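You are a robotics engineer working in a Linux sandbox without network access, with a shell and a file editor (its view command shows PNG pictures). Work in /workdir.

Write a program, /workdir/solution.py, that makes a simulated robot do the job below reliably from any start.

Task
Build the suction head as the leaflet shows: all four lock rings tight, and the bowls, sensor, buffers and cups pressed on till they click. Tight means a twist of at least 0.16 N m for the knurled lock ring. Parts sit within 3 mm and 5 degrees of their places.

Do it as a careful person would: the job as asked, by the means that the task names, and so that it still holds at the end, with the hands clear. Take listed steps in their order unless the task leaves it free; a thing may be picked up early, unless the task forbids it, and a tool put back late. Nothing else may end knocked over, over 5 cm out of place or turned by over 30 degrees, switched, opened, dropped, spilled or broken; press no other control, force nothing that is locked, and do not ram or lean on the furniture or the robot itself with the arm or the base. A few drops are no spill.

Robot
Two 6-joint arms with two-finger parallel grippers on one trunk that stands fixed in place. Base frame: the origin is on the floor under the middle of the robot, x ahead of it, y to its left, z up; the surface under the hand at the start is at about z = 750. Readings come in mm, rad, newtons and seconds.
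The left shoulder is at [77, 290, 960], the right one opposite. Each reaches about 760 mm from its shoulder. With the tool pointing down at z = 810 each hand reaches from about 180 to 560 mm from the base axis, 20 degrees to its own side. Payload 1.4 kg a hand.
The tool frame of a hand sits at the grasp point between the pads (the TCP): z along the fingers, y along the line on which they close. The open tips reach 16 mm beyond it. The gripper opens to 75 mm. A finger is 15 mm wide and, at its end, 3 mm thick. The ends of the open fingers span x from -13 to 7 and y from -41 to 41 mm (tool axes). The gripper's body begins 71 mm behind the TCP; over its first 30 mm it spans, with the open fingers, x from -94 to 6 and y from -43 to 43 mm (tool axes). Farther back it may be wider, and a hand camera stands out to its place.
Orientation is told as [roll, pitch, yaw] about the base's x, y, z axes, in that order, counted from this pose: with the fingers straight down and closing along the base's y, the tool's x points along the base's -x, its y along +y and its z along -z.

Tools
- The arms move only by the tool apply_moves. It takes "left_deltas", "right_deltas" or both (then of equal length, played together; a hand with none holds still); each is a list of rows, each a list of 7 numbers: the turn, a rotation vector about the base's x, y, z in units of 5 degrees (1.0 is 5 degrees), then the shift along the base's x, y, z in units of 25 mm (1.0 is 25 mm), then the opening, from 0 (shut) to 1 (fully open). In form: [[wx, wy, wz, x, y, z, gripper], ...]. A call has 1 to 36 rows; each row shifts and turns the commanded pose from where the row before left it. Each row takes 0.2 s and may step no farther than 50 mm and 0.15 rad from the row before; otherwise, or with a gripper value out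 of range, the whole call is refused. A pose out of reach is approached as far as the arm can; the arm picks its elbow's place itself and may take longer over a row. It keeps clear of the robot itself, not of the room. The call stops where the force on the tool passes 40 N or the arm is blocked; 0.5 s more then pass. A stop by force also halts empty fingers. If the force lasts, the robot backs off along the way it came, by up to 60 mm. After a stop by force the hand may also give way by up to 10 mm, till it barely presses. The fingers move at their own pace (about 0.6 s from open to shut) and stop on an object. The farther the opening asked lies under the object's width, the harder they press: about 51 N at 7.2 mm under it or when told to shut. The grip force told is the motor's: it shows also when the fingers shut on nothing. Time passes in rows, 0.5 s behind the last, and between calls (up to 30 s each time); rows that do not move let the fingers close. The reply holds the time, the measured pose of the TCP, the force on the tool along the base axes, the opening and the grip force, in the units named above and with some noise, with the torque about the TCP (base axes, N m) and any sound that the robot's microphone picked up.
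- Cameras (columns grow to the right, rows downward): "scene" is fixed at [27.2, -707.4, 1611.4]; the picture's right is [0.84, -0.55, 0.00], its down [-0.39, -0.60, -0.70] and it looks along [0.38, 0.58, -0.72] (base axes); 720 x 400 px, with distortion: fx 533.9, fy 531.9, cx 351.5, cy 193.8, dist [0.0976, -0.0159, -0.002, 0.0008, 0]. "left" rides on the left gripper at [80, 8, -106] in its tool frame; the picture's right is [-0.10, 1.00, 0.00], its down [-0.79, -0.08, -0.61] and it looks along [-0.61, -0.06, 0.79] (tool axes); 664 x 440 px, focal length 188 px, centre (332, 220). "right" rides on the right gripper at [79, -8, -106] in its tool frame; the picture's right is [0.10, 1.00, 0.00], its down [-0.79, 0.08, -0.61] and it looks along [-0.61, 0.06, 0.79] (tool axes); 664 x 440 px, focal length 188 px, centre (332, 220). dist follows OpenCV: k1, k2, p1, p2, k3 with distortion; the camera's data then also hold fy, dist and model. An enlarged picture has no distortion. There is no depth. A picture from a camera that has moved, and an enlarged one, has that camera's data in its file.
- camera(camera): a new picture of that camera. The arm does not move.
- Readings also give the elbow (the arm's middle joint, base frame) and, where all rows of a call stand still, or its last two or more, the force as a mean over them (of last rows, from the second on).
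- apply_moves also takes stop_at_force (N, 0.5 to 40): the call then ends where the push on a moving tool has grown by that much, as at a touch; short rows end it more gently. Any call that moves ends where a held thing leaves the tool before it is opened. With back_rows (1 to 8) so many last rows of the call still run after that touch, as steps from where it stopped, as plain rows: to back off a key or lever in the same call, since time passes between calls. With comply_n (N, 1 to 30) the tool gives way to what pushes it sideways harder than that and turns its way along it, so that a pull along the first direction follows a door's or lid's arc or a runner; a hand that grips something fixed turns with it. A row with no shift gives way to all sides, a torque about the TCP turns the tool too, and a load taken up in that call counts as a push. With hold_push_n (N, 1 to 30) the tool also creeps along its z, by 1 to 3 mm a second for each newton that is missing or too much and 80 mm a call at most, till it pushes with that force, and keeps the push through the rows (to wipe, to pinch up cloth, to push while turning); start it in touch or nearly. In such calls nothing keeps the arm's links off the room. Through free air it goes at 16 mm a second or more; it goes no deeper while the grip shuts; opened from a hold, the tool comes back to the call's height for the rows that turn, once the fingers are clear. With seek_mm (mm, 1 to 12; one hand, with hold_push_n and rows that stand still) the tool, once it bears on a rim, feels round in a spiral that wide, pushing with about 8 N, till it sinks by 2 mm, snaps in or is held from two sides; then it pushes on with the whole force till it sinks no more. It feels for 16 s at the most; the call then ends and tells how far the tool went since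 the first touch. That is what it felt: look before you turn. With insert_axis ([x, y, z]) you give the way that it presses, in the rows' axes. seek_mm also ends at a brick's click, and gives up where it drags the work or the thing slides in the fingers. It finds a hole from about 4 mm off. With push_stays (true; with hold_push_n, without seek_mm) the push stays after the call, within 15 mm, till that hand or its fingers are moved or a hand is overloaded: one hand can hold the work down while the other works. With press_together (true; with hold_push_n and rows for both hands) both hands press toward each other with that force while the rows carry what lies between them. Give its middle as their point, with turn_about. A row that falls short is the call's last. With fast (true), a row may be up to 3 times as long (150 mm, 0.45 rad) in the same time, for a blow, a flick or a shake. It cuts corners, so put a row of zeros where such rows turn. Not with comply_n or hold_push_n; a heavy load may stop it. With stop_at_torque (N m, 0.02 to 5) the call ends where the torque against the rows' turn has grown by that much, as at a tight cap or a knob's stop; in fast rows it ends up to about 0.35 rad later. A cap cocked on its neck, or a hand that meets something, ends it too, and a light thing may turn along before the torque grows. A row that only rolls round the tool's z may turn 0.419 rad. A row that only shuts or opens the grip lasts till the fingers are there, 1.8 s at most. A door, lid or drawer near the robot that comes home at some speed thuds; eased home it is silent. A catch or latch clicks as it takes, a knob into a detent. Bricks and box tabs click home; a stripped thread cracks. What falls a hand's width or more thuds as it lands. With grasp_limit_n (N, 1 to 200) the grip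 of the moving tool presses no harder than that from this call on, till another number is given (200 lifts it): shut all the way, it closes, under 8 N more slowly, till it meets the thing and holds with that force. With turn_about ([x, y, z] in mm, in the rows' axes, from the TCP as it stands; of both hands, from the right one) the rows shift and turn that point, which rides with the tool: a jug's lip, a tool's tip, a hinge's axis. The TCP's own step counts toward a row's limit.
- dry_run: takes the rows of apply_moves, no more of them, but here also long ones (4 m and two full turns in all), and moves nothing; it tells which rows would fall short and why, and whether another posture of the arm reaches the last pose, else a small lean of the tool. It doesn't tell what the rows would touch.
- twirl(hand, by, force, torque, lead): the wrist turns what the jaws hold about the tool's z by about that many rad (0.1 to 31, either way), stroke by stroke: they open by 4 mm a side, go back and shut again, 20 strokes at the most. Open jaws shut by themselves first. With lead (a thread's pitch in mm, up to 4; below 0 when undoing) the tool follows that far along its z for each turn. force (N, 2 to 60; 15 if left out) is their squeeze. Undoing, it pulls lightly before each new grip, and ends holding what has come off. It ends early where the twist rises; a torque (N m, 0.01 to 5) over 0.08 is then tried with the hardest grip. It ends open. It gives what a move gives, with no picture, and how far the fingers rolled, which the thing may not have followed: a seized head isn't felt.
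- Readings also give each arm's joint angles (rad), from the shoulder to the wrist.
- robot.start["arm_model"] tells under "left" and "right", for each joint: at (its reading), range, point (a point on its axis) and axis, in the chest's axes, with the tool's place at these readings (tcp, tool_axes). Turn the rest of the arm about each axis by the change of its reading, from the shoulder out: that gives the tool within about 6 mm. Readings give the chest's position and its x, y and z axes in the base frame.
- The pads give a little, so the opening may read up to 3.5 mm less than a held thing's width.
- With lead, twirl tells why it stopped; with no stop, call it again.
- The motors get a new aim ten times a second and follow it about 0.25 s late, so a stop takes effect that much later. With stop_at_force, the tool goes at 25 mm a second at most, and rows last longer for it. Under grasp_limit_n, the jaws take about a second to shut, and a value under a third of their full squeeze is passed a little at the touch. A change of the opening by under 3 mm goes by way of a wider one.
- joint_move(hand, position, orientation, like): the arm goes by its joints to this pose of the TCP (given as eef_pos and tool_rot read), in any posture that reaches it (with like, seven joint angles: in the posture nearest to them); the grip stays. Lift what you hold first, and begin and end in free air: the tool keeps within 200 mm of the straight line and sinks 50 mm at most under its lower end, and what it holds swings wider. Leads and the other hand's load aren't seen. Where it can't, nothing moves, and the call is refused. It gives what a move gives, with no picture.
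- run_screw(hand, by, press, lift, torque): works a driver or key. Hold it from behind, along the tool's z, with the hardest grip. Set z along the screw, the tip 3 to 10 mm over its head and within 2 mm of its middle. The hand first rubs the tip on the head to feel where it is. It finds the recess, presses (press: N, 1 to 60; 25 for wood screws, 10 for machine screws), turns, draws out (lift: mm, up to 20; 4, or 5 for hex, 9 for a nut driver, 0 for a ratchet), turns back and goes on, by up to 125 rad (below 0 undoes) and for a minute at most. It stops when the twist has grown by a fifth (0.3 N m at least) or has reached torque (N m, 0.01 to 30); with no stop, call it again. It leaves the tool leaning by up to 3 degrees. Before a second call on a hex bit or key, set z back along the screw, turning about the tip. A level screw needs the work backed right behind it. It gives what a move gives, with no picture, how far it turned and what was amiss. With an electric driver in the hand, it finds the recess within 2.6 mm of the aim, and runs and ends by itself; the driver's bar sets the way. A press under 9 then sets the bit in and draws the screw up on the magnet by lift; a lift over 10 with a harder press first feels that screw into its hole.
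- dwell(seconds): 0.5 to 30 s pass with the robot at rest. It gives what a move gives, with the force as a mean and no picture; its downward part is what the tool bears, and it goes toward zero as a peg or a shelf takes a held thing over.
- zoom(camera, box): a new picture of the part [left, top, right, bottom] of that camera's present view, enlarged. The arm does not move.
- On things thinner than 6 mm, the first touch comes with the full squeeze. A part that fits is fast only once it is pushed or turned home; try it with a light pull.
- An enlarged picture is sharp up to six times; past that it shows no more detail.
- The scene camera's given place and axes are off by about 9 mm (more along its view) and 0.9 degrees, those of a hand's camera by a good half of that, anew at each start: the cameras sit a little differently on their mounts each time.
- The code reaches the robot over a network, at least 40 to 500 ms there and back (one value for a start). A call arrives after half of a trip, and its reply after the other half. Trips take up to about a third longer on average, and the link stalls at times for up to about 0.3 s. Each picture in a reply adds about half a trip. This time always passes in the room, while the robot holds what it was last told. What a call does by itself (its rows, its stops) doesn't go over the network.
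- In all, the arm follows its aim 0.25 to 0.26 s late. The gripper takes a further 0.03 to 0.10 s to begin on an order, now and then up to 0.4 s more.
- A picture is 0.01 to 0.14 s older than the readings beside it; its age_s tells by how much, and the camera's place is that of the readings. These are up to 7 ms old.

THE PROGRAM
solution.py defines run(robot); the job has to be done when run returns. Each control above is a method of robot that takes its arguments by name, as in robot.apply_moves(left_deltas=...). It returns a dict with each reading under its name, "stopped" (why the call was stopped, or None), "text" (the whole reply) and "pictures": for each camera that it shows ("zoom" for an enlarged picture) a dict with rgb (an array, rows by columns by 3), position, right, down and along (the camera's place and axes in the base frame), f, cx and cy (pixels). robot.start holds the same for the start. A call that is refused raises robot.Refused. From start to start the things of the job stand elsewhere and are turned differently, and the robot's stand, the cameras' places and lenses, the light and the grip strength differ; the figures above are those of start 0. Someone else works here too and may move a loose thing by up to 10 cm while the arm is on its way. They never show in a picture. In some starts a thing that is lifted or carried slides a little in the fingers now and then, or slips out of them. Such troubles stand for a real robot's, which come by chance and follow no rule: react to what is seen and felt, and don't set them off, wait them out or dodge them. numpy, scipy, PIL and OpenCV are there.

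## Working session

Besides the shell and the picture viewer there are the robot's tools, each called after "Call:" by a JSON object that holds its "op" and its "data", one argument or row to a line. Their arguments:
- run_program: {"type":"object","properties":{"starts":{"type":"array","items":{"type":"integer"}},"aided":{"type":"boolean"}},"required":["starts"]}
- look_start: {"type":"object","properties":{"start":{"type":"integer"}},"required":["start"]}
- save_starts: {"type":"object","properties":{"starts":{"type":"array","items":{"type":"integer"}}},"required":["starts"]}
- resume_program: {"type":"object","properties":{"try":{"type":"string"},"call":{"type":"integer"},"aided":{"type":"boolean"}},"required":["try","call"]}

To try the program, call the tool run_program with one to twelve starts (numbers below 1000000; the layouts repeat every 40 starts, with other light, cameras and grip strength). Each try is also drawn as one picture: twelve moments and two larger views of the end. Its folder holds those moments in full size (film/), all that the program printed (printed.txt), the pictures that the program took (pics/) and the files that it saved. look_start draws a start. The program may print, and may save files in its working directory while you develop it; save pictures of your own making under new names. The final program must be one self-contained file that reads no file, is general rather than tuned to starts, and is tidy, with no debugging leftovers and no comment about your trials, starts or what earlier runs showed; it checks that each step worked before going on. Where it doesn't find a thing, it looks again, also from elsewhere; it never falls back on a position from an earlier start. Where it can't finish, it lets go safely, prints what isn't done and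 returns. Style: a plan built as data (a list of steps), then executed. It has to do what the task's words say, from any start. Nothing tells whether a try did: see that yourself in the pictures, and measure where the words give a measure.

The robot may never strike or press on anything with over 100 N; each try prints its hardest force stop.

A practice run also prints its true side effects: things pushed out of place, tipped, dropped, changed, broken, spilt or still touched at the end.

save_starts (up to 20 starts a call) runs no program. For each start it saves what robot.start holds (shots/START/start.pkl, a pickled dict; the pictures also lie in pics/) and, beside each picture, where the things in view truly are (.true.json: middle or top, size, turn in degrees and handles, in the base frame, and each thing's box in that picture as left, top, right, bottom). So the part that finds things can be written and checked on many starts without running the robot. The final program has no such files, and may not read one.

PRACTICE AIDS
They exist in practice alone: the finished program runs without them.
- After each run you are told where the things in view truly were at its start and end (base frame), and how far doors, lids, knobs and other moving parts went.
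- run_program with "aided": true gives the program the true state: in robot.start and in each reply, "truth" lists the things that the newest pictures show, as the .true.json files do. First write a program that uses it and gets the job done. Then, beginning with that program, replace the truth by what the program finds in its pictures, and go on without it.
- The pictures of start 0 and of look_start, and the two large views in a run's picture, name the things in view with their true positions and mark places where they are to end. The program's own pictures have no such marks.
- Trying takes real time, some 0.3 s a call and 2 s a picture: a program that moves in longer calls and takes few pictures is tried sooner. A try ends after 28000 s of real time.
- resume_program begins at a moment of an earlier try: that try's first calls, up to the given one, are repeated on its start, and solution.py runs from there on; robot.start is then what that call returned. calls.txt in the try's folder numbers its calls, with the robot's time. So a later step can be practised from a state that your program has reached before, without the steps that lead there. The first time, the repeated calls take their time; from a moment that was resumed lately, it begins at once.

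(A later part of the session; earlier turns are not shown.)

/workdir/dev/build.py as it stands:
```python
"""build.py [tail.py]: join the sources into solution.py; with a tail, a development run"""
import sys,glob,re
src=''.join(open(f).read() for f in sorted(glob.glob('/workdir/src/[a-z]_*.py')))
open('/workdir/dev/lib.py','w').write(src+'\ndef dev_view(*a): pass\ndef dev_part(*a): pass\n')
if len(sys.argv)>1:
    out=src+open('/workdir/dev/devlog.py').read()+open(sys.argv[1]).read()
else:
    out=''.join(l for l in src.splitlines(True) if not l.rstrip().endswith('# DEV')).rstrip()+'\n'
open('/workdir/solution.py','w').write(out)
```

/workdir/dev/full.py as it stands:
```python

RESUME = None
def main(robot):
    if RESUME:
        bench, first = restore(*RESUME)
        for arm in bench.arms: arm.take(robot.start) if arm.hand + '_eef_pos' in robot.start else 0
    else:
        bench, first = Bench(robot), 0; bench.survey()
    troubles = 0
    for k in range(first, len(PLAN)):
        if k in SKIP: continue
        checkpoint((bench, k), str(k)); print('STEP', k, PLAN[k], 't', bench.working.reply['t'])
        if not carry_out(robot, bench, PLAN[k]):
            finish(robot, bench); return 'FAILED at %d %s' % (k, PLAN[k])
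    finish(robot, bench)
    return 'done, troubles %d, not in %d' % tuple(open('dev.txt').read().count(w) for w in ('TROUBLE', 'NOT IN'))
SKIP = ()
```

```bash
cd /workdir; cat src/e_room.py src/e_search.py dev/devlog.py
```

```text
# ---------------------------------------------------------------- keeping clear

class Solid:
    """A box, or a cylinder about its z, with these half sizes."""

    def __init__(self, pose, half, cylinder=False):
        self.pose, self.half, self.cylinder = pose, np.asarray(half, float), cylinder
        self.reach = np.abs(pose[:3, :3]) @ self.half

    @classmethod
    def box(cls, corners, frame=np.eye(4)):
        corners = np.asarray(corners, float)
        return cls(frame @ pose_of(place=corners.mean(0)), (corners[1] - corners[0]) / 2)

    @classmethod
    def rod(cls, foot, axis, radius, length):
        pose = pose_of(frame_along(axis), np.asarray(foot) + axis * length / 2)
        return cls(pose, [radius, radius, length / 2], True)

    @property
    def corners(self):
        signs = np.array([(x, y, z) for x in (-1, 1) for y in (-1, 1) for z in (-1, 1)])
        return carry(self.pose, signs * self.half)

    def distance(self, points):
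        local = np.abs((points - self.pose[:3, 3]) @ self.pose[:3, :3])
        if self.cylinder:
            local = np.c_[np.hypot(local[:, 0], local[:, 1]), local[:, 2]]
        beyond = local - self.half[-local.shape[1]:]
        return np.linalg.norm(np.maximum(beyond, 0), axis=1) + np.minimum(beyond.max(1), 0)


def clearance(solids, centres, radii, enough=30.0):
    """The least gap between each set of balls (sets, balls, 3) and the solids, up to enough."""
    flat, sizes = centres.reshape(-1, 3), np.tile(radii, len(centres))
    gaps = np.full(len(flat), enough)
    bottoms = flat[:, 2] - sizes - enough
    for solid in solids:
        near = np.flatnonzero(bottoms < solid.pose[2, 3] + solid.reach[2])
        for axis in (1, 0):
            apart = np.abs(flat[near, axis] - solid.pose[axis, 3]) - sizes[near]
            near = near[apart < solid.reach[axis] + enough]
        gaps[near] = np.minimum(gaps[near], solid.distance(flat[near]) - sizes[near])
    return gaps.reshape(centres.shape[:2]).min(1)


def fixture_solids():
    solids = [Solid.box([[TABLE_FRONT, -1000, -60], [1000, 1000, TABLE_Z]]), Solid.box(MAT),
              Solid.box(BAR), Solid.box([[-66, -126, 0], [66, 126, PLATE_Z]])]
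    return solids + post_solids()


def post_solids():
    solids = [Solid.rod((x, y, 0), Z, 5, 12) for x, y in PINS]
    solids += [Solid.rod((x, y, PLATE_Z), Z, 4, STEM_HEIGHT) for x, y in STEMS]
    for x, y in SEATS:
        solids += [Solid.rod((x, y, PLATE_Z), Z, 13, 7), Solid.rod((x, y, PLATE_Z), Z, 4, 20)]
    return solids


@cache
def hand_balls(opening):
    """Balls (x, y, z, radius) in the tool frame that stand for the hand, with room to spare
    where it is far from the fingertips."""
    balls = []
    for z in (16, 12, 7, 2, -4, -10, -18, -27, -36, -46, -58):
        back, thick = max(z - 25, -98), np.interp(z, [-55, -10, 16], [23, 8, 3])
        spare = np.interp(z, [-60, -5], [4, 0])
        for x in np.linspace(back, 7, int((7 - back) / (5.5 + 1.5 * spare)) + 2):
            balls += [(x, side * (opening / 2 + y), z, spare) for side in (-1, 1) for y in (0, thick)]
    wide = max(43, opening / 2 + 23) - 13
    balls += [(x, y, -86, 20) for x in np.linspace(-81, -7, 6) for y in np.linspace(-wide, wide, 6)]
    balls += [(-44, 0, z, 38) for z in (-115, -145, -175)]
    balls += [(x, 0, -112, 14) for x in (10, 30, 50, 70)]
    balls += [(88, 0, -120, 27)]
    return np.array(balls, float)


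# ---------------------------------------------------------------- finding things

@dataclass(eq=False)
class Part:
    kind: str
    pose: np.ndarray
    plain: bool = False  # its pose is known well enough to grip it
    fitted: bool = False  # it is in its place on the plate
    failures: int = 0

    @property
    def shape(self):
        return SHAPES[self.kind]

    @property
    def middle(self):
        return carry(self.pose, self.shape.middle)

    @property
    def axis(self):
        return self.pose[:3, 2]

    @property
    def hull(self):
        return carry(self.pose, self.shape.hull)

    @property
    def solid(self):
        return Solid.rod(self.pose[:3, 3], self.axis, self.shape.radius, self.shape.length)

    def hide_in(self, views):
        for view in views:
            view.hide(self.hull, int(0.8 * view.scale_at(self.middle)) + 1)

    def score(self, views):
        return self.shape.score(views, self.middle[None, None], self.axis[None])[0, 0]

    def overlaps(self, other):
        return other.solid.distance(self.middle[None])[0] < 0.6 * self.shape.radius


def views_of(views, point, most=4):
    """The views that show a point best."""
    probes = point + np.array([(x, y, 0) for x in (-14, 0, 14) for y in (-14, 0, 14)])
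    worth = [view.shows(view.project(probes)).mean() * min(view.scale_at(point), 3) for view in views]
    return [views[index] for index in np.argsort(worth)[::-1][:most] if worth[index] > 0.15]


def busy_patches(views, low, high, leaflet):
    """The middles of the patches of ground where the views show edges that nothing explains,
    the busiest first, and how busy they are."""
    x, y = np.meshgrid(*(np.arange(a + PATCH / 2, b, PATCH) for a, b in zip(low, high)))
    points = np.c_[x.ravel(), y.ravel(), np.zeros(x.size)]
    points[:, 2] = ground_height(points) + 10
    points = points[leaflet.distance(points) > 6]
    total, count = np.zeros(len(points)), np.zeros(len(points))
    for view in views:
        ahead = view.on_level(view.size / 2, 0)
        maps = view.maps(ahead)
        scale = view.scale_at(ahead) / maps.shrink
        ridges = (np.maximum(maps.ridges - 0.3, 0) + 0.3 * maps.colour("red")) * maps.open
        marks, tangents = fixture_outline(view.eye)
        lines = view.project(marks[:, None] + tangents[:, None] * [[-6], [6]]) / maps.shrink
        cv2.polylines(ridges, list(lines[(lines > -1e3).all((1, 2))].astype(np.int32)), False, 0, 4)
        sheet = view.project(leaflet.corners[:4]) / maps.shrink
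        if (sheet > -1e3).all():
            cv2.fillConvexPoly(ridges, cv2.convexHull(sheet.astype(np.int32)), 0)
        cells = maps.cells(view.project(points))
        ridges, shown = (cv2.GaussianBlur(image, (0, 0), 9 * scale).ravel()[cells] * view.within(view.project(points))
                         for image in (ridges, maps.open.astype(np.float32)))
        total += np.sqrt(ridges * scale * shown)
        count += shown
    busy = total / (count + 0.4)
    order = np.argsort(-busy)
    return points[order], busy[order]


def best_guess(views, shape, patch, axes, steps):
    """The best of a grid of resting poses in a patch, and its score."""
    grid = (np.arange(steps) + 0.5) * PATCH / steps - PATCH / 2
    centres = patch + np.array([(x, y, 0) for x in grid for y in grid])
    centres = shape.resting(np.tile(centres, (len(axes), 1, 1)), axes)
    scores = shape.score(views, centres, axes)
    best = np.unravel_index(np.argmax(scores), scores.shape)
    return shape.placed(centres[best], axes[best[0]]), scores[best]


def all_axes(count):
    """Directions spread evenly over the sphere."""
    heights = 1 - (2 * np.arange(count) + 1) / count
    return level(2.39996 * np.arange(count)) * np.sqrt(1 - heights ** 2)[:, None] + heights[:, None] * Z


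def find_parts(views, wanted, known, refuted, leaflet, area):
    """Find up to so many parts of each kind in an area, besides the known ones and those refuted
    twice: first those that stand, then, where edges are left over, those that lean or lie."""
    wanted, found = dict(wanted), []
    for part in known:
        part.hide_in(views)
    for view in views:
        for post in post_solids() + [Solid.box(LABEL)]:
            view.hide(post.corners, 1)
    for axes, steps, most, tilt in ((Z[None], 10, 170, 0), (all_axes(120), 8, 24, 12 * DEG)):
        kinds = [kind for kind in wanted if wanted[kind]]
        patches, busy = busy_patches(views, *area, leaflet) if kinds else ([], np.zeros(0))
        patches = [(patch, views_of(views, patch)) for patch in patches[:min(most, (busy > 0.06).sum())]]
        guesses = []
        print('  patches', len(patches), [(*p[:2].astype(int).tolist(), round(float(b), 2)) for (p, _), b in zip(patches, busy)] if tilt else '')  # DEV
        for kind in kinds:
            shape = SHAPES[kind]
            rough = [(*best_guess(seen, shape, patch, axes, steps), seen) for patch, seen in patches if seen]
            for pose, score, seen in sorted(rough, key=lambda guess: -guess[1])[:3 * wanted[kind] + 2]:
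                if score > 0.2:
                    pose, score = shape.search(seen, pose, (2.0, tilt), True, 4)
                    doubt = 0.15 * (len(seen) < 2) + 0.05 * (tilt > 0)
                    guesses.append((score - doubt, doubt, Part(kind, pose), seen))
        for score, doubt, part, seen in sorted(guesses, key=lambda guess: -guess[0]):
            print('  guess', part.kind, part.middle, part.pose[:3, 2], round(score, 2), len(seen)) if score > 0.3 and tilt else 0  # DEV
            if (wanted[part.kind] and not any(part.overlaps(other) for other in known + found)
                    and sum(part.kind == other.kind and part.overlaps(other) for other in refuted) < 2
                    and leaflet.distance(part.hull).min() > -10 and part.score(seen) > SURE + doubt):
                wanted[part.kind] -= 1
                part.plain = score > 0.68 and not tilt and on_open_mat(part.middle)
                found.append(part)
                part.hide_in(views)
    return found


def leaflet_solid(views=()):
    """The leaflet and its stand, fitted to the views; without views, all the room it may take."""
    lean, half, height = turn(28 * DEG * Y), 208, 300
    if not views:
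        return Solid.box([[0, -260, 0], [200, 330, height + 10]], pose_of(lean, [105, 0, TABLE_Z]))
    corners = np.array([(0, -half, 0), (0, half, 0), (0, half, height), (0, -half, height)]) @ lean.T
    points, tangents = joined([line_points(a, b, 20) for a, b in zip(corners, np.roll(corners, -1, 0))])
    generator, best = np.random.default_rng(0), np.array([145, 35, 0.0])
    for number, narrow in enumerate((1, 0.15, 0.09, 0.05, 0.03)):
        tries = best + generator.standard_normal((300 if number else 3000, 3)) * [35, 50, 0.12] * narrow
        poses = pose_of(turn(tries[:, 2:] * Z), tries * [1, 1, 0] + TABLE_Z * Z)
        scores = sum(view.edge_score(carry(poses, points), tangents, 2 if number < 3 else 1) for view in views)
        best, pose = tries[np.argmax(scores)], poses[np.argmax(scores)]
    return Solid.box([[-8, -half - 12, 0], [150, half + 12, height + 10]], pose @ pose_of(lean))



import pickle, sys, time, traceback
class Recorder:
    """logs every call to calls.pkl (a stream of pickles; pictures as png)"""
    def __init__(s, robot):
        s.r, s.start, s.Refused, s.n = robot, robot.start, robot.Refused, 0
        s.file = open('calls.pkl', 'wb'); s.put('start', {}, robot.start)
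    def put(s, name, args, reply):
        reply = dict(reply)
        reply['pictures'] = {c: dict(p, rgb=cv2.imencode('.png', p['rgb'], [cv2.IMWRITE_PNG_COMPRESSION, 1])[1]) for c, p in reply.get('pictures', {}).items()}
        pickle.dump((name, args, reply), s.file); s.file.flush()
    def __getattr__(s, name):
        def call(**args):
            reply = getattr(s.r, name)(**args); s.n += 1; s.put(name, args, reply); return reply
        return call
np.set_printoptions(precision=2, suppress=True, linewidth=200)
def run(robot):
    global REC
    out = sys.stdout; sys.stdout = open('dev.txt', 'w', buffering=1); t = time.time(); REC = Recorder(robot); end = None
    try: end = main(REC)
    except Exception:
        traceback.print_exc(file=sys.stdout); end = traceback.format_exc()[-300:]
    sys.stdout = out
    print('wall %.0f cpu %.0f' % (time.time() - t, time.process_time()), end or '')

import os
DEV = dict(views=[], k=0)
def dev_view(arm, view):
    view.n = REC.n
    DEV['views'].append(dict(n=REC.n, tag='wide' if view.f < 200 else 'zoom', hand=arm.hand, pose=view.pose, located=view.located, tool=arm.pose, mount=arm.calibration.mount, width=arm.width, reading=arm.reading, sides=arm.sides))
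    pickle.dump(DEV['views'], open('views.pkl', 'wb'))
    if hasattr(view, 'share') and (not view.located or view.share < 0.6 or view.chi > 30): print('    view', REC.n, view.located, 'f %.0f share %.2f chi %.0f' % (view.f, view.share, view.chi), view.step * [1, 1, 1, 57, 57, 57])
def dev_part(views, shape, pose, tag):
    os.makedirs('fits', exist_ok=True); kind = [k for k in SHAPES if SHAPES[k] is shape][0]
    for v in views:
        im = np.clip(255 * (v.rgb / 255.) ** 0.7 * (1 - 0.25 * (v.hidden[..., None] > 0)), 0, 255).astype(np.uint8)
        p = np.r_[carry(pose, shape.outline(carry(inverse(pose), v.eye), 1.5)[0])]
        for pts, col in ((p, (0, 255, 0)), (fixture_outline(v.eye)[0], (255, 0, 255))):
            for u in v.project(pts):
                if abs(u).max() < 2000: cv2.circle(im, tuple(np.round(u * 8).astype(int).tolist()), 8, col, -1, cv2.LINE_AA, 3)
        cv2.putText(im, '%d %s' % (v.n, tag), (5, 18), 0, 0.6, (255, 255, 0), 2)
        cv2.imwrite('fits/%04d_%s_%s.jpg' % (v.n, tag, kind), im[..., ::-1], [cv2.IMWRITE_JPEG_QUALITY, 85])
    pickle.dump((tag, kind, [v.n for v in views], pose), open('fits.pkl', 'ab'))
class _P(pickle.Pickler):
    def persistent_id(s, o): return 'robot' if isinstance(o, Recorder) else None
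class _U(pickle.Unpickler):
    def persistent_load(s, i): return REC
    def find_class(s, m, n): return globals()[n] if n in ('Bench', 'Arm', 'Chain', 'Calibration', 'Part', 'Solid', 'Stop') else super().find_class(m, n)
def checkpoint(state, name):
    import copyreg, types
    mod = sys.modules.setdefault(Bench.__module__, types.ModuleType(Bench.__module__))
    for k, v in list(globals().items()):
        if isinstance(v, type): setattr(mod, k, v)
    _P(open('ck_%s.pkl' % name, 'wb')).dump((REC.n, state)); print('CHECKPOINT', name, REC.n)
def restore(run, name):
    REC.n, state = _U(open('/workdir/runs/%s/ck_%s.pkl' % (run, name), 'rb')).load(); return state
def say(tag, r, hand):
    import re
    extra = [l for l in r['text'].splitlines() if not re.match(r'(t|\w+ joints allow[^:]*|left_\w[\w ]*|right_\w[\w ]*|chest \w+):', l)]
    print('  ', tag, REC.n, 't %.1f' % r['t'], 'F', np.array(r[hand + '_force']), 'M', np.array(r[hand + '_ft_torque']), 'w', r[hand + '_gripper_width'], r['stopped'] or '', ' | '.join(extra))
```

```bash
cd /workdir/dev && python build.py full.py && cd .. && python -c "import solution; print(len(solution.PLAN))"; df -h /workdir | tail -1; du -sh runs
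```

```text
23
/dev/vda        252G  4.0G   78G   5% /
1.2G	runs
```

Call:
{"op": "run_program", "data": {
  "starts": [5,8,3,7]
}}

```text
start 5: the program ran to its end; ended at 1047 s after 647 calls; force stops 0; side effects: none; picture: runs/018_start5/film.png
truly, at the start (base frame, mm): coil spring middle [234.0, 337.0, 775.0], turned 80.0 degrees; coil spring middle [352.0, 431.0, 763.0], turned 55.0 degrees; coil spring middle [313.0, 288.0, 775.0], turned -127.0 degrees; coil spring middle [299.0, 102.0, 775.0], turned 103.0 degrees; air filter middle [289.0, -56.0, 774.0], turned -105.0 degrees; air filter middle [263.0, 238.0, 774.0], turned -32.0 degrees; knurled lock ring middle [265.0, 153.0, 769.0], turned -28.0 degrees; suction cup middle [200.0, -69.0, 780.0], turned -109.0 degrees; knurled lock ring middle [202.0, 266.0, 769.0], turned -90.0 degrees; suction cup middle [202.0, -250.0, 780.0], turned 101.0 degrees; knurled lock ring middle [355.0, 188.0, 769.0], turned -46.0 degrees; suction cup middle [466.0, -336.0, 780.0], turned 165.0 degrees; knurled lock ring middle [279.0, 361.0, 769.0], turned 38.0 degrees; suction cup middle [471.0, -410.0, 768.0], turned -119.0 degrees; filter bowl middle [270.0, -214.0, 780.0], turned 38.0 degrees; buffer peg middle [385.0, 240.0, 790.0], turned -38.0 degrees
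truly, at the end (base frame, mm): coil spring middle [358.0, 100.0, 807.0], turned -33.0 degrees; coil spring middle [357.0, -91.0, 807.0], turned -58.0 degrees; coil spring middle [433.0, 100.0, 807.0], turned -157.0 degrees; coil spring middle [433.0, -91.0, 807.0], turned -18.0 degrees; air filter middle [289.0, -56.0, 774.0], turned -105.0 degrees; air filter middle [263.0, 238.0, 774.0], turned -32.0 degrees; knurled lock ring middle [433.0, -90.0, 828.0], turned -55.0 degrees; suction cup middle [200.0, -69.0, 780.0], turned -109.0 degrees; knurled lock ring middle [202.0, 266.0, 769.0], turned -90.0 degrees; suction cup middle [202.0, -250.0, 780.0], turned 101.0 degrees; knurled lock ring middle [433.0, 100.0, 828.0], turned -57.0 degrees; suction cup middle [466.0, -336.0, 780.0], turned 165.0 degrees; knurled lock ring middle [357.0, 100.0, 828.0], turned -41.0 degrees; suction cup middle [471.0, -410.0, 768.0], turned -119.0 degrees; filter bowl middle [270.0, -214.0, 780.0], turned 38.0 degrees; buffer peg middle [385.0, 240.0, 790.0], turned -38.0 degrees
wall 1761 cpu 86 FAILED at 10 slip on the ring at (-38.0, -95.0)

start 8: the program ran to its end; ended at 119 s after 98 calls; force stops 0; side effects: sh spring1 is still touched; picture: runs/018_start8/film.png
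truly, at the start (base frame, mm): coil spring middle [352.0, -112.0, 775.0], turned -131.0 degrees; coil spring middle [261.0, 67.0, 775.0], turned -41.0 degrees; coil spring middle [253.0, 276.0, 775.0], turned 68.0 degrees; coil spring middle [275.0, 233.0, 775.0], turned 72.0 degrees; air filter middle [355.0, 358.0, 762.0], turned 16.0 degrees; air filter middle [251.0, -40.0, 774.0], turned -9.0 degrees; knurled lock ring middle [305.0, 61.0, 769.0], turned 100.0 degrees; suction cup middle [423.0, -260.0, 780.0], turned -79.0 degrees; knurled lock ring middle [361.0, 83.0, 769.0], turned -96.0 degrees; suction cup middle [453.0, -395.0, 780.0], turned 19.0 degrees; knurled lock ring middle [445.0, 316.0, 761.0], turned -103.0 degrees; suction cup middle [250.0, -417.0, 780.0], turned -16.0 degrees; knurled lock ring middle [315.0, 171.0, 769.0], turned 106.0 degrees; suction cup middle [534.0, -384.0, 780.0], turned -106.0 degrees; filter bowl middle [484.0, -274.0, 780.0], turned -166.0 degrees; buffer peg middle [251.0, 157.0, 790.0], turned -66.0 degrees
truly, at the end (base frame, mm): coil spring middle [352.0, -112.0, 775.0], turned -131.0 degrees; coil spring middle [144.0, -524.0, 986.0], turned 178.0 degrees; coil spring middle [253.0, 276.0, 775.0], turned 68.0 degrees; coil spring middle [275.0, 233.0, 775.0], turned 72.0 degrees; air filter middle [355.0, 358.0, 762.0], turned 16.0 degrees; air filter middle [251.0, -40.0, 774.0], turned -9.0 degrees; knurled lock ring middle [305.0, 61.0, 769.0], turned 100.0 degrees; suction cup middle [423.0, -260.0, 780.0], turned -79.0 degrees; knurled lock ring middle [361.0, 83.0, 769.0], turned -96.0 degrees; suction cup middle [453.0, -395.0, 780.0], turned 19.0 degrees; knurled lock ring middle [445.0,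 316.0, 761.0], turned -103.0 degrees; suction cup middle [250.0, -417.0, 780.0], turned -16.0 degrees; knurled lock ring middle [315.0, 171.0, 769.0], turned 106.0 degrees; suction cup middle [534.0, -384.0, 780.0], turned -106.0 degrees; filter bowl middle [484.0, -274.0, 780.0], turned -166.0 degrees; buffer peg middle [251.0, 157.0, 790.0], turned -66.0 degrees
wall 231 cpu 14 FAILED at 0 slip on the spring at (38.0, 95.0)

start 3: the program ran to its end; ended at 1945 s after 1267 calls; force stops 1, the hardest at 42 N; side effects: none; picture: runs/018_start3/film.png
truly, at the start (base frame, mm): coil spring middle [412.0, 85.0, 775.0], turned -96.0 degrees; coil spring middle [231.0, 55.0, 763.0], turned -137.0 degrees; coil spring middle [314.0, 59.0, 775.0], turned 38.0 degrees; coil spring middle [360.0, -145.0, 775.0], turned -145.0 degrees; air filter middle [299.0, 123.0, 774.0], turned -15.0 degrees; air filter middle [425.0, 267.0, 762.0], turned -90.0 degrees; knurled lock ring middle [452.0, 189.0, 769.0], turned 127.0 degrees; suction cup middle [227.0, -430.0, 765.0], turned 38.0 degrees; knurled lock ring middle [453.0, -27.0, 769.0], turned 53.0 degrees; suction cup middle [337.0, -335.0, 780.0], turned -32.0 degrees; knurled lock ring middle [295.0, -38.0, 769.0], turned -105.0 degrees; suction cup middle [402.0, -404.0, 780.0], turned 37.0 degrees; knurled lock ring middle [340.0, -24.0, 769.0], turned 171.0 degrees; suction cup middle [479.0, -564.0, 780.0], turned 89.0 degrees; filter bowl middle [507.0, -414.0, 780.0], turned 10.0 degrees; buffer peg middle [359.0, -77.0, 790.0], turned -134.0 degrees
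truly, at the end (base frame, mm): coil spring middle [484.0, -101.0, 807.0], turned -119.0 degrees; coil spring middle [408.0, -290.0, 807.0], turned -138.0 degrees; coil spring middle [484.0, -291.0, 807.0], turned -68.0 degrees; coil spring middle [408.0, -101.0, 807.0], turned -116.0 degrees; air filter middle [476.0, -165.0, 813.0], turned -55.0 degrees; air filter middle [477.0, -226.0, 813.0], turned -101.0 degrees; knurled lock ring middle [408.0, -290.0, 828.0], turned 71.0 degrees; suction cup middle [227.0, -430.0, 765.0], turned 38.0 degrees; knurled lock ring middle [408.0, -100.0, 828.0], turned 19.0 degrees; suction cup middle [337.0, -335.0, 780.0], turned -32.0 degrees; knurled lock ring middle [484.0, -290.0, 828.0], turned -147.0 degrees; suction cup middle [402.0, -404.0, 780.0], turned 37.0 degrees; knurled lock ring middle [484.0, -100.0, 828.0], turned 124.0 degrees; suction cup middle [479.0, -564.0, 780.0], turned 89.0 degrees; filter bowl middle [476.0, -164.0, 813.0], turned 39.0 degrees; buffer peg middle [359.0, -77.0, 790.0], turned -134.0 degrees
wall 3328 cpu 109 FAILED at 16 press on the sensor at (-34.0, 0.0)

start 7: the program ran to its end; ended at 2171 s after 1322 calls; force stops 0; side effects: none; picture: runs/018_start7/film.png
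truly, at the start (base frame, mm): coil spring middle [493.0, -269.0, 775.0], turned 90.0 degrees; coil spring middle [598.0, -55.0, 775.0], turned -120.0 degrees; coil spring middle [663.0, -16.0, 763.0], turned -155.0 degrees; coil spring middle [425.0, -40.0, 763.0], turned 120.0 degrees; air filter middle [290.0, -168.0, 762.0], turned 74.0 degrees; air filter middle [366.0, -125.0, 774.0], turned -64.0 degrees; knurled lock ring middle [510.0, -145.0, 769.0], turned 43.0 degrees; suction cup middle [209.0, -381.0, 780.0], turned -129.0 degrees; knurled lock ring middle [528.0, -11.0, 769.0], turned -135.0 degrees; knurled lock ring middle [355.0, -171.0, 769.0], turned -132.0 degrees; suction cup middle [286.0, -608.0, 780.0], turned 145.0 degrees; knurled lock ring middle [434.0, -91.0, 769.0], turned 61.0 degrees; suction cup middle [165.0, -738.0, 768.0], turned 18.0 degrees; filter bowl middle [238.0, -509.0, 780.0], turned -56.0 degrees; buffer peg middle [623.0, -127.0, 790.0], turned -53.0 degrees; filter bowl middle [304.0, -530.0, 780.0], turned 53.0 degrees
truly, at the end (base frame, mm): coil spring middle [482.0, -342.0, 807.0], turned 62.0 degrees; coil spring middle [349.0, -476.0, 807.0], turned -179.0 degrees; coil spring middle [295.0, -423.0, 807.0], turned 134.0 degrees; coil spring middle [430.0, -288.0, 807.0], turned -11.0 degrees; air filter middle [389.0, -425.0, 813.0], turned 94.0 degrees; air filter middle [433.0, -381.0, 813.0], turned -103.0 degrees; knurled lock ring middle [483.0, -342.0, 828.0], turned 33.0 degrees; suction cup middle [209.0, -381.0, 780.0], turned -129.0 degrees; knurled lock ring middle [295.0, -422.0, 828.0], turned 169.0 degrees; suction cup middle [35.0, -455.0, 780.0], turned -160.0 degrees; knurled lock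 ring middle [349.0, -476.0, 828.0], turned 143.0 degrees; suction cup middle [286.0, -608.0, 780.0], turned 145.0 degrees; knurled lock ring middle [429.0, -288.0, 828.0], turned 12.0 degrees; suction cup middle [165.0, -738.0, 768.0], turned 18.0 degrees; filter bowl middle [388.0, -425.0, 813.0], turned -34.0 degrees; buffer peg middle [623.0, -127.0, 790.0], turned -53.0 degrees
wall 3406 cpu 176 FAILED at 16 press on the sensor at (-34.0, 0.0)
```

```bash
cd /workdir/runs; echo == 8; tail -n 60 018_start8/dev.txt | cut -c1-200; echo == 5; grep -n -A200 "STEP 10" 018_start5/dev.txt | cut -c1-180 | head -90
```

```text
== 8
  found bowl [  39.01 -178.84   18.5 ] [0. 0. 1.] True
  found filter [-89.99 453.4    0.  ] [0. 0. 1.] False
  found ring [ -1.58 411.83   4.  ] [0. 0. 1.] False
  found sensor [-132.31 -244.64   30.  ] [0. 0. 1.] False
CHECKPOINT 0 42
STEP 0 slip on the spring at (38.0, 95.0) t 46.6
pick spring [-183.99  161.88   13.  ] [0. 0. 1.] right tilt 20 cost 2.6 direct
  confirm spring 0.9 0.7 [-183.76  162.23    0.02] moved [0.23 0.36 0.02]
  land [-0.15 -0.58 -1.34]
  confirm spring 0.91 0.61 [-183.97  162.76    0.03] moved [-0.21  0.52  0.02]
  at part [-1.05  0.68  1.24]
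  hold SLID 0.58 0.82 0.6 w 13.2 [ 0.14 -1.93 -0.41 -6.    0.08 -0.  ]
  hold 0.82 0.82 0.54 w 13.2 [ 0.12 -0.11 -0.05 -0.26  0.04  0.  ]
  over [ 2.73 -0.82 15.59] [-0.73 -0.18]
  land [ 0.84 -1.31 -3.28]
  land [ 0.03 -1.63 -0.92]
  land [ 0.5  -1.38  1.67]
  land [0.41 1.23 0.11]
  hold 0.8 0.81 0.6 w 13.2 [ 0.03 -0.1  -0.15 -0.26  0.02 -0.  ]
  over [ 0.35  1.19 -0.3 ] [-0.31 -0.14]
  land [-1.    0.28 -3.19]
  land [-0.23  0.52 -0.9 ]
  hold 0.82 0.82 0.55 w 13.2 [ 0.   -0.1  -0.07 -0.18 -0.03 -0.  ]
  over [-0.15  0.74 -0.83] [-0.03 -0.09]
  lower [38.89 96.22 43.26] [7.3, 4.6, 1.4] False
  lower [39.12 96.25 30.87] [8.0, 6.3, 1.6] False
  lower [38.92 96.27 27.79] [6.0, 3.7, 2.7] False
  NOT IN 0
  hold 0.8 0.8 0.53 w 13.2 [ 0.07 -0.1  -0.02 -0.2   0.   -0.  ]
  over [0.99 2.12 9.51] [-1.   -0.77]
  land [-0.6  -1.22 -0.76]
  land [-0.59 -1.36 -3.35]
  land [-0.29 -1.1  -1.98]
  land [ 0.64 -0.49 -0.76]
  hold 0.82 0.82 0.53 w 13.2 [ 0.03 -0.08 -0.1  -0.22  0.05  0.  ]
  over [ 0.61 -0.41 -0.92] [-0.24 -0.05]
  lower [38.19 94.35 53.94] [6.1, 5.4, 4.9] False
  NOT IN 0
  hold 0.81 0.83 0.62 w 13.2 [ 0.04 -0.09 -0.07 -0.18 -0.03  0.  ]
  over [-1.8  -2.1   6.99] [-0.94 -0.6 ]
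slip on the spring at (38.0, 95.0): a place is out of reach
TROUBLE 77
slip on the spring at (38.0, 95.0): a place is out of reach
TROUBLE 79
slip on the spring at (38.0, 95.0): a place is out of reach
TROUBLE 81
slip on the spring at (38.0, 95.0): a place is out of reach
TROUBLE 83
slip on the spring at (38.0, 95.0): a place is out of reach
TROUBLE 85
slip on the spring at (38.0, 95.0): a place is out of reach
TROUBLE 87
slip on the spring at (38.0, 95.0): a place is out of reach
TROUBLE 89
slip on the spring at (38.0, 95.0): a place is out of reach
TROUBLE 91
slip on the spring at (38.0, 95.0): a place is out of reach
TROUBLE 93
clearing the hands: a place is out of reach
clearing the hands: a place is out of reach
== 5
223:STEP 10 slip on the ring at (-38.0, -95.0) t 639.7
224-  inspect ring 0.88 0.9 [-0.04  0.05  1.  ]
225-pick ring [-193.19  260.92    7.52] [0. 0. 1.] left tilt -10 cost 2.6 direct
226-  confirm ring 0.73 0.91 [-193.5   261.27   -0.  ] moved [-0.31  0.35 -0.02]
227-  land [ 5.15  0.5  69.5 ]
228-  land [ 4.04  3.88 70.7 ]
229-  land [ 4.65  2.45 70.21]
230-  confirm ring 0.72 0.92 [-193.46  260.9     0.  ] moved [ 0.04 -0.37  0.01]
231-  at part [-5.32 -4.51 69.81]
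232-  land [ 1.69  3.24 73.99]
233-  land [-1.53  3.84 76.31]
234-  land [-0.65  4.25 79.29]
235-  confirm ring 0.76 0.91 [-193.4   260.86    0.01] moved [ 0.06 -0.04  0.  ]
236-  at part [-17.24 -12.03  80.82]
237-  land [ 0.76  4.67 82.94]
238-  land [-0.92  2.67 82.16]
239-  land [-1.81  2.41 81.42]
240-  confirm ring 0.75 0.87 [-193.6   260.9    -0.01] moved [-0.2   0.04 -0.01]
241-  at part [-29.36  -7.77  85.63]
242-slip on the ring at (-38.0, -95.0): the fingers do not get around the ring
243-TROUBLE 425
244-    view 430 True f 188 share 0.59 chi 5 [-1.08  0.33  0.3   0.19  0.16 -0.09]
245-  patches 51 
246-  patches 24 [(-240, 380, 0.25), (-72, 116, 0.23), (-240, 188, 0.23), (-240, 356, 0.23), (-240, 308, 0.22), (-240, 332, 0.22), (-240, 284, 0.22), (-216, 260, 0.22), (-240, 260,
247-  guess ring [-195.6   325.43   13.04] [ 1.   -0.   -0.02] 0.64 3
248-  guess ring [-195.71  319.65   13.  ] [ 1.    0.03 -0.01] 0.63 3
249-  guess ring [-195.67  298.89   13.04] [ 1.   -0.   -0.02] 0.6 3
250-  guess filter [-51.67 134.67  28.27] [ 0.    0.57 -0.82] 0.49 1
251-  guess ring [-73.7  107.4   37.82] [0.8  0.04 0.6 ] 0.48 1
252-  guess bowl [-184.39  104.88   23.41] [ 0.12 -0.68 -0.73] 0.47 2
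253-  guess filter [-226.25  265.58   -0.28] [-0.99 -0.03  0.16] 0.39 3
254-  guess filter [-225.76  128.19   -0.17] [ 0.98 -0.02 -0.17] 0.36 3
255-  guess bowl [-217.71  104.11   11.56] [-0.05  0.86  0.5 ] 0.35 3
256-  guess bowl [-47.76 124.77  28.66] [ 0.02 -0.6   0.8 ] 0.35 1
257-  guess bowl [-63.61 136.07  32.64] [ 0.34 -0.72 -0.61] 0.33 1
258-  guess filter [-60.04 123.93  46.39] [-0.34  0.79  0.51] 0.3 1
259-  found ring [-195.6   325.43   13.04] [ 1.   -0.   -0.02] False
260-  inspect ring 0.32 0.64 [ 0.97 -0.02  0.25]
261-pick ring [-199.17  314.15   14.11] [0.97 0.   0.24] left tilt 60 cost 1.6 direct
262-  confirm ring 0.59 0.76 [-205.03  313.82   12.34] moved [ 1.42 -0.32  0.05]
263-  land [ -3.46  -2.46 -17.18]
264-  land [ -4.04  -2.62 -17.37]
265-  land [ -2.13  -2.27 -16.29]
266-  confirm ring 0.62 0.64 [-205.39  315.31   12.34] moved [-0.36  1.49  0.  ]
267-  at part [-1.1   4.02 -8.08]
268-  land [ -1.28  -0.21 -15.1 ]
269-  confirm ring 0.63 0.72 [-205.77  316.96   12.33] moved [-0.38  1.65 -0.01]
270-  at part [ 1.68  2.04 -7.31]
271-  land [ -0.81   0.3  -14.31]
272-  confirm ring 0.72 0.78 [-208.53  315.21   12.21] moved [-2.76 -1.74 -0.12]
273-  at part [ 3.48 -1.64 -6.83]
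274-slip on the ring at (-38.0, -95.0): the fingers do not get around the ring
275-TROUBLE 463
276-    view 469 True f 188 share 0.58 chi 1 [-0.16 -0.12 -0.06 -0.02  0.06 -0.1 ]
277-  patches 43 
278-  patches 24 [(-216, 267, 0.21), (-240, 387, 0.18), (-240, 195, 0.18), (-240, 219, 0.17), (-240, 315, 0.17), (-240, 291, 0.17), (-240, 339, 0.17), (-240, 363, 0.17), (-240, 267
279-  guess ring [-195.85  361.99   12.99] [ 1.   -0.03  0.02] 0.65 2
280-  guess ring [-208.29  162.89    6.85] [-0.99  0.01 -0.14] 0.46 2
281-  guess ring [-208.17  192.15    6.87] [-0.99  0.02 -0.14] 0.46 2
282-  guess ring [-208.27  226.67    6.85] [-0.99  0.01 -0.14] 0.44 2
283-  guess ring [-196.87  205.36   12.41] [ 1.   -0.06  0.06] 0.44 2
284-  guess bowl [-185.67  360.47   16.37] [ 1.   -0.04  0.01] 0.38 2
285-  guess filter [-215.38  207.31   -0.99] [-0.99  0.04 -0.09] 0.36 2
286-  guess bowl [-183.17  182.27   15.03] [ 1.   -0.02  0.09] 0.35 2
287-  guess filter [-215.75  367.72   -1.52] [ 0.99 -0.09  0.04] 0.33 2
288-  guess bowl [-215.67  163.7    11.69] [0.02 0.86 0.52] 0.33 2
289-  guess bowl [-220.11  185.23   13.91] [-0.99  0.07 -0.13] 0.3 2
290-  found ring [-195.85  361.99   12.99] [ 1.   -0.03  0.02] False
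291-  inspect ring 0.33 0.7 [ 0.98 -0.    0.21]
292-pick ring [-197.49  348.97   13.88] [0.98 0.   0.21] left tilt 60 cost 5.1 direct
293-  confirm ring 0.61 0.8 [-204.33  348.85   12.29] moved [ 0.49 -0.11  0.01]
294-  land [ 0.04  0.36 -0.35]
295-  confirm ring 0.67 0.62 [-207.66  347.76   12.28] moved [-3.33 -1.1  -0.01]
296-  at part [ 2.13 -1.61  1.64]
297-slip on the ring at (-38.0, -95.0): the fingers did not shut on the ring
298-TROUBLE 492
299-pick ring [-193.6   260.9     7.49] [0. 0. 1.] left tilt -10 cost 2.6 direct
300-  confirm ring 0.74 0.91 [-193.71  261.14   -0.01] moved [-0.12  0.24 -0.01]
301-  land [ 4.47 -0.52 76.32]
302-  land [ 2.64  2.34 77.92]
303-  land [-0.3   3.6  79.96]
304-  confirm ring 0.74 0.87 [-193.69  261.27   -0.01] moved [0.02 0.13 0.  ]
305-  at part [-18.99 -10.26  93.09]
306-  land [ 0.57  1.45 95.11]
307-  land [ 0.16  1.76 93.32]
308-  land [-0.85  0.8  93.47]
309-  confirm ring 0.79 0.91 [-193.7   261.42   -0.02] moved [-0.    0.15 -0.  ]
310-  at part [-26.04  -6.19  93.07]
311-  land [-1.97  2.37 92.32]
312-  land [-3.07  1.66 91.57]
```

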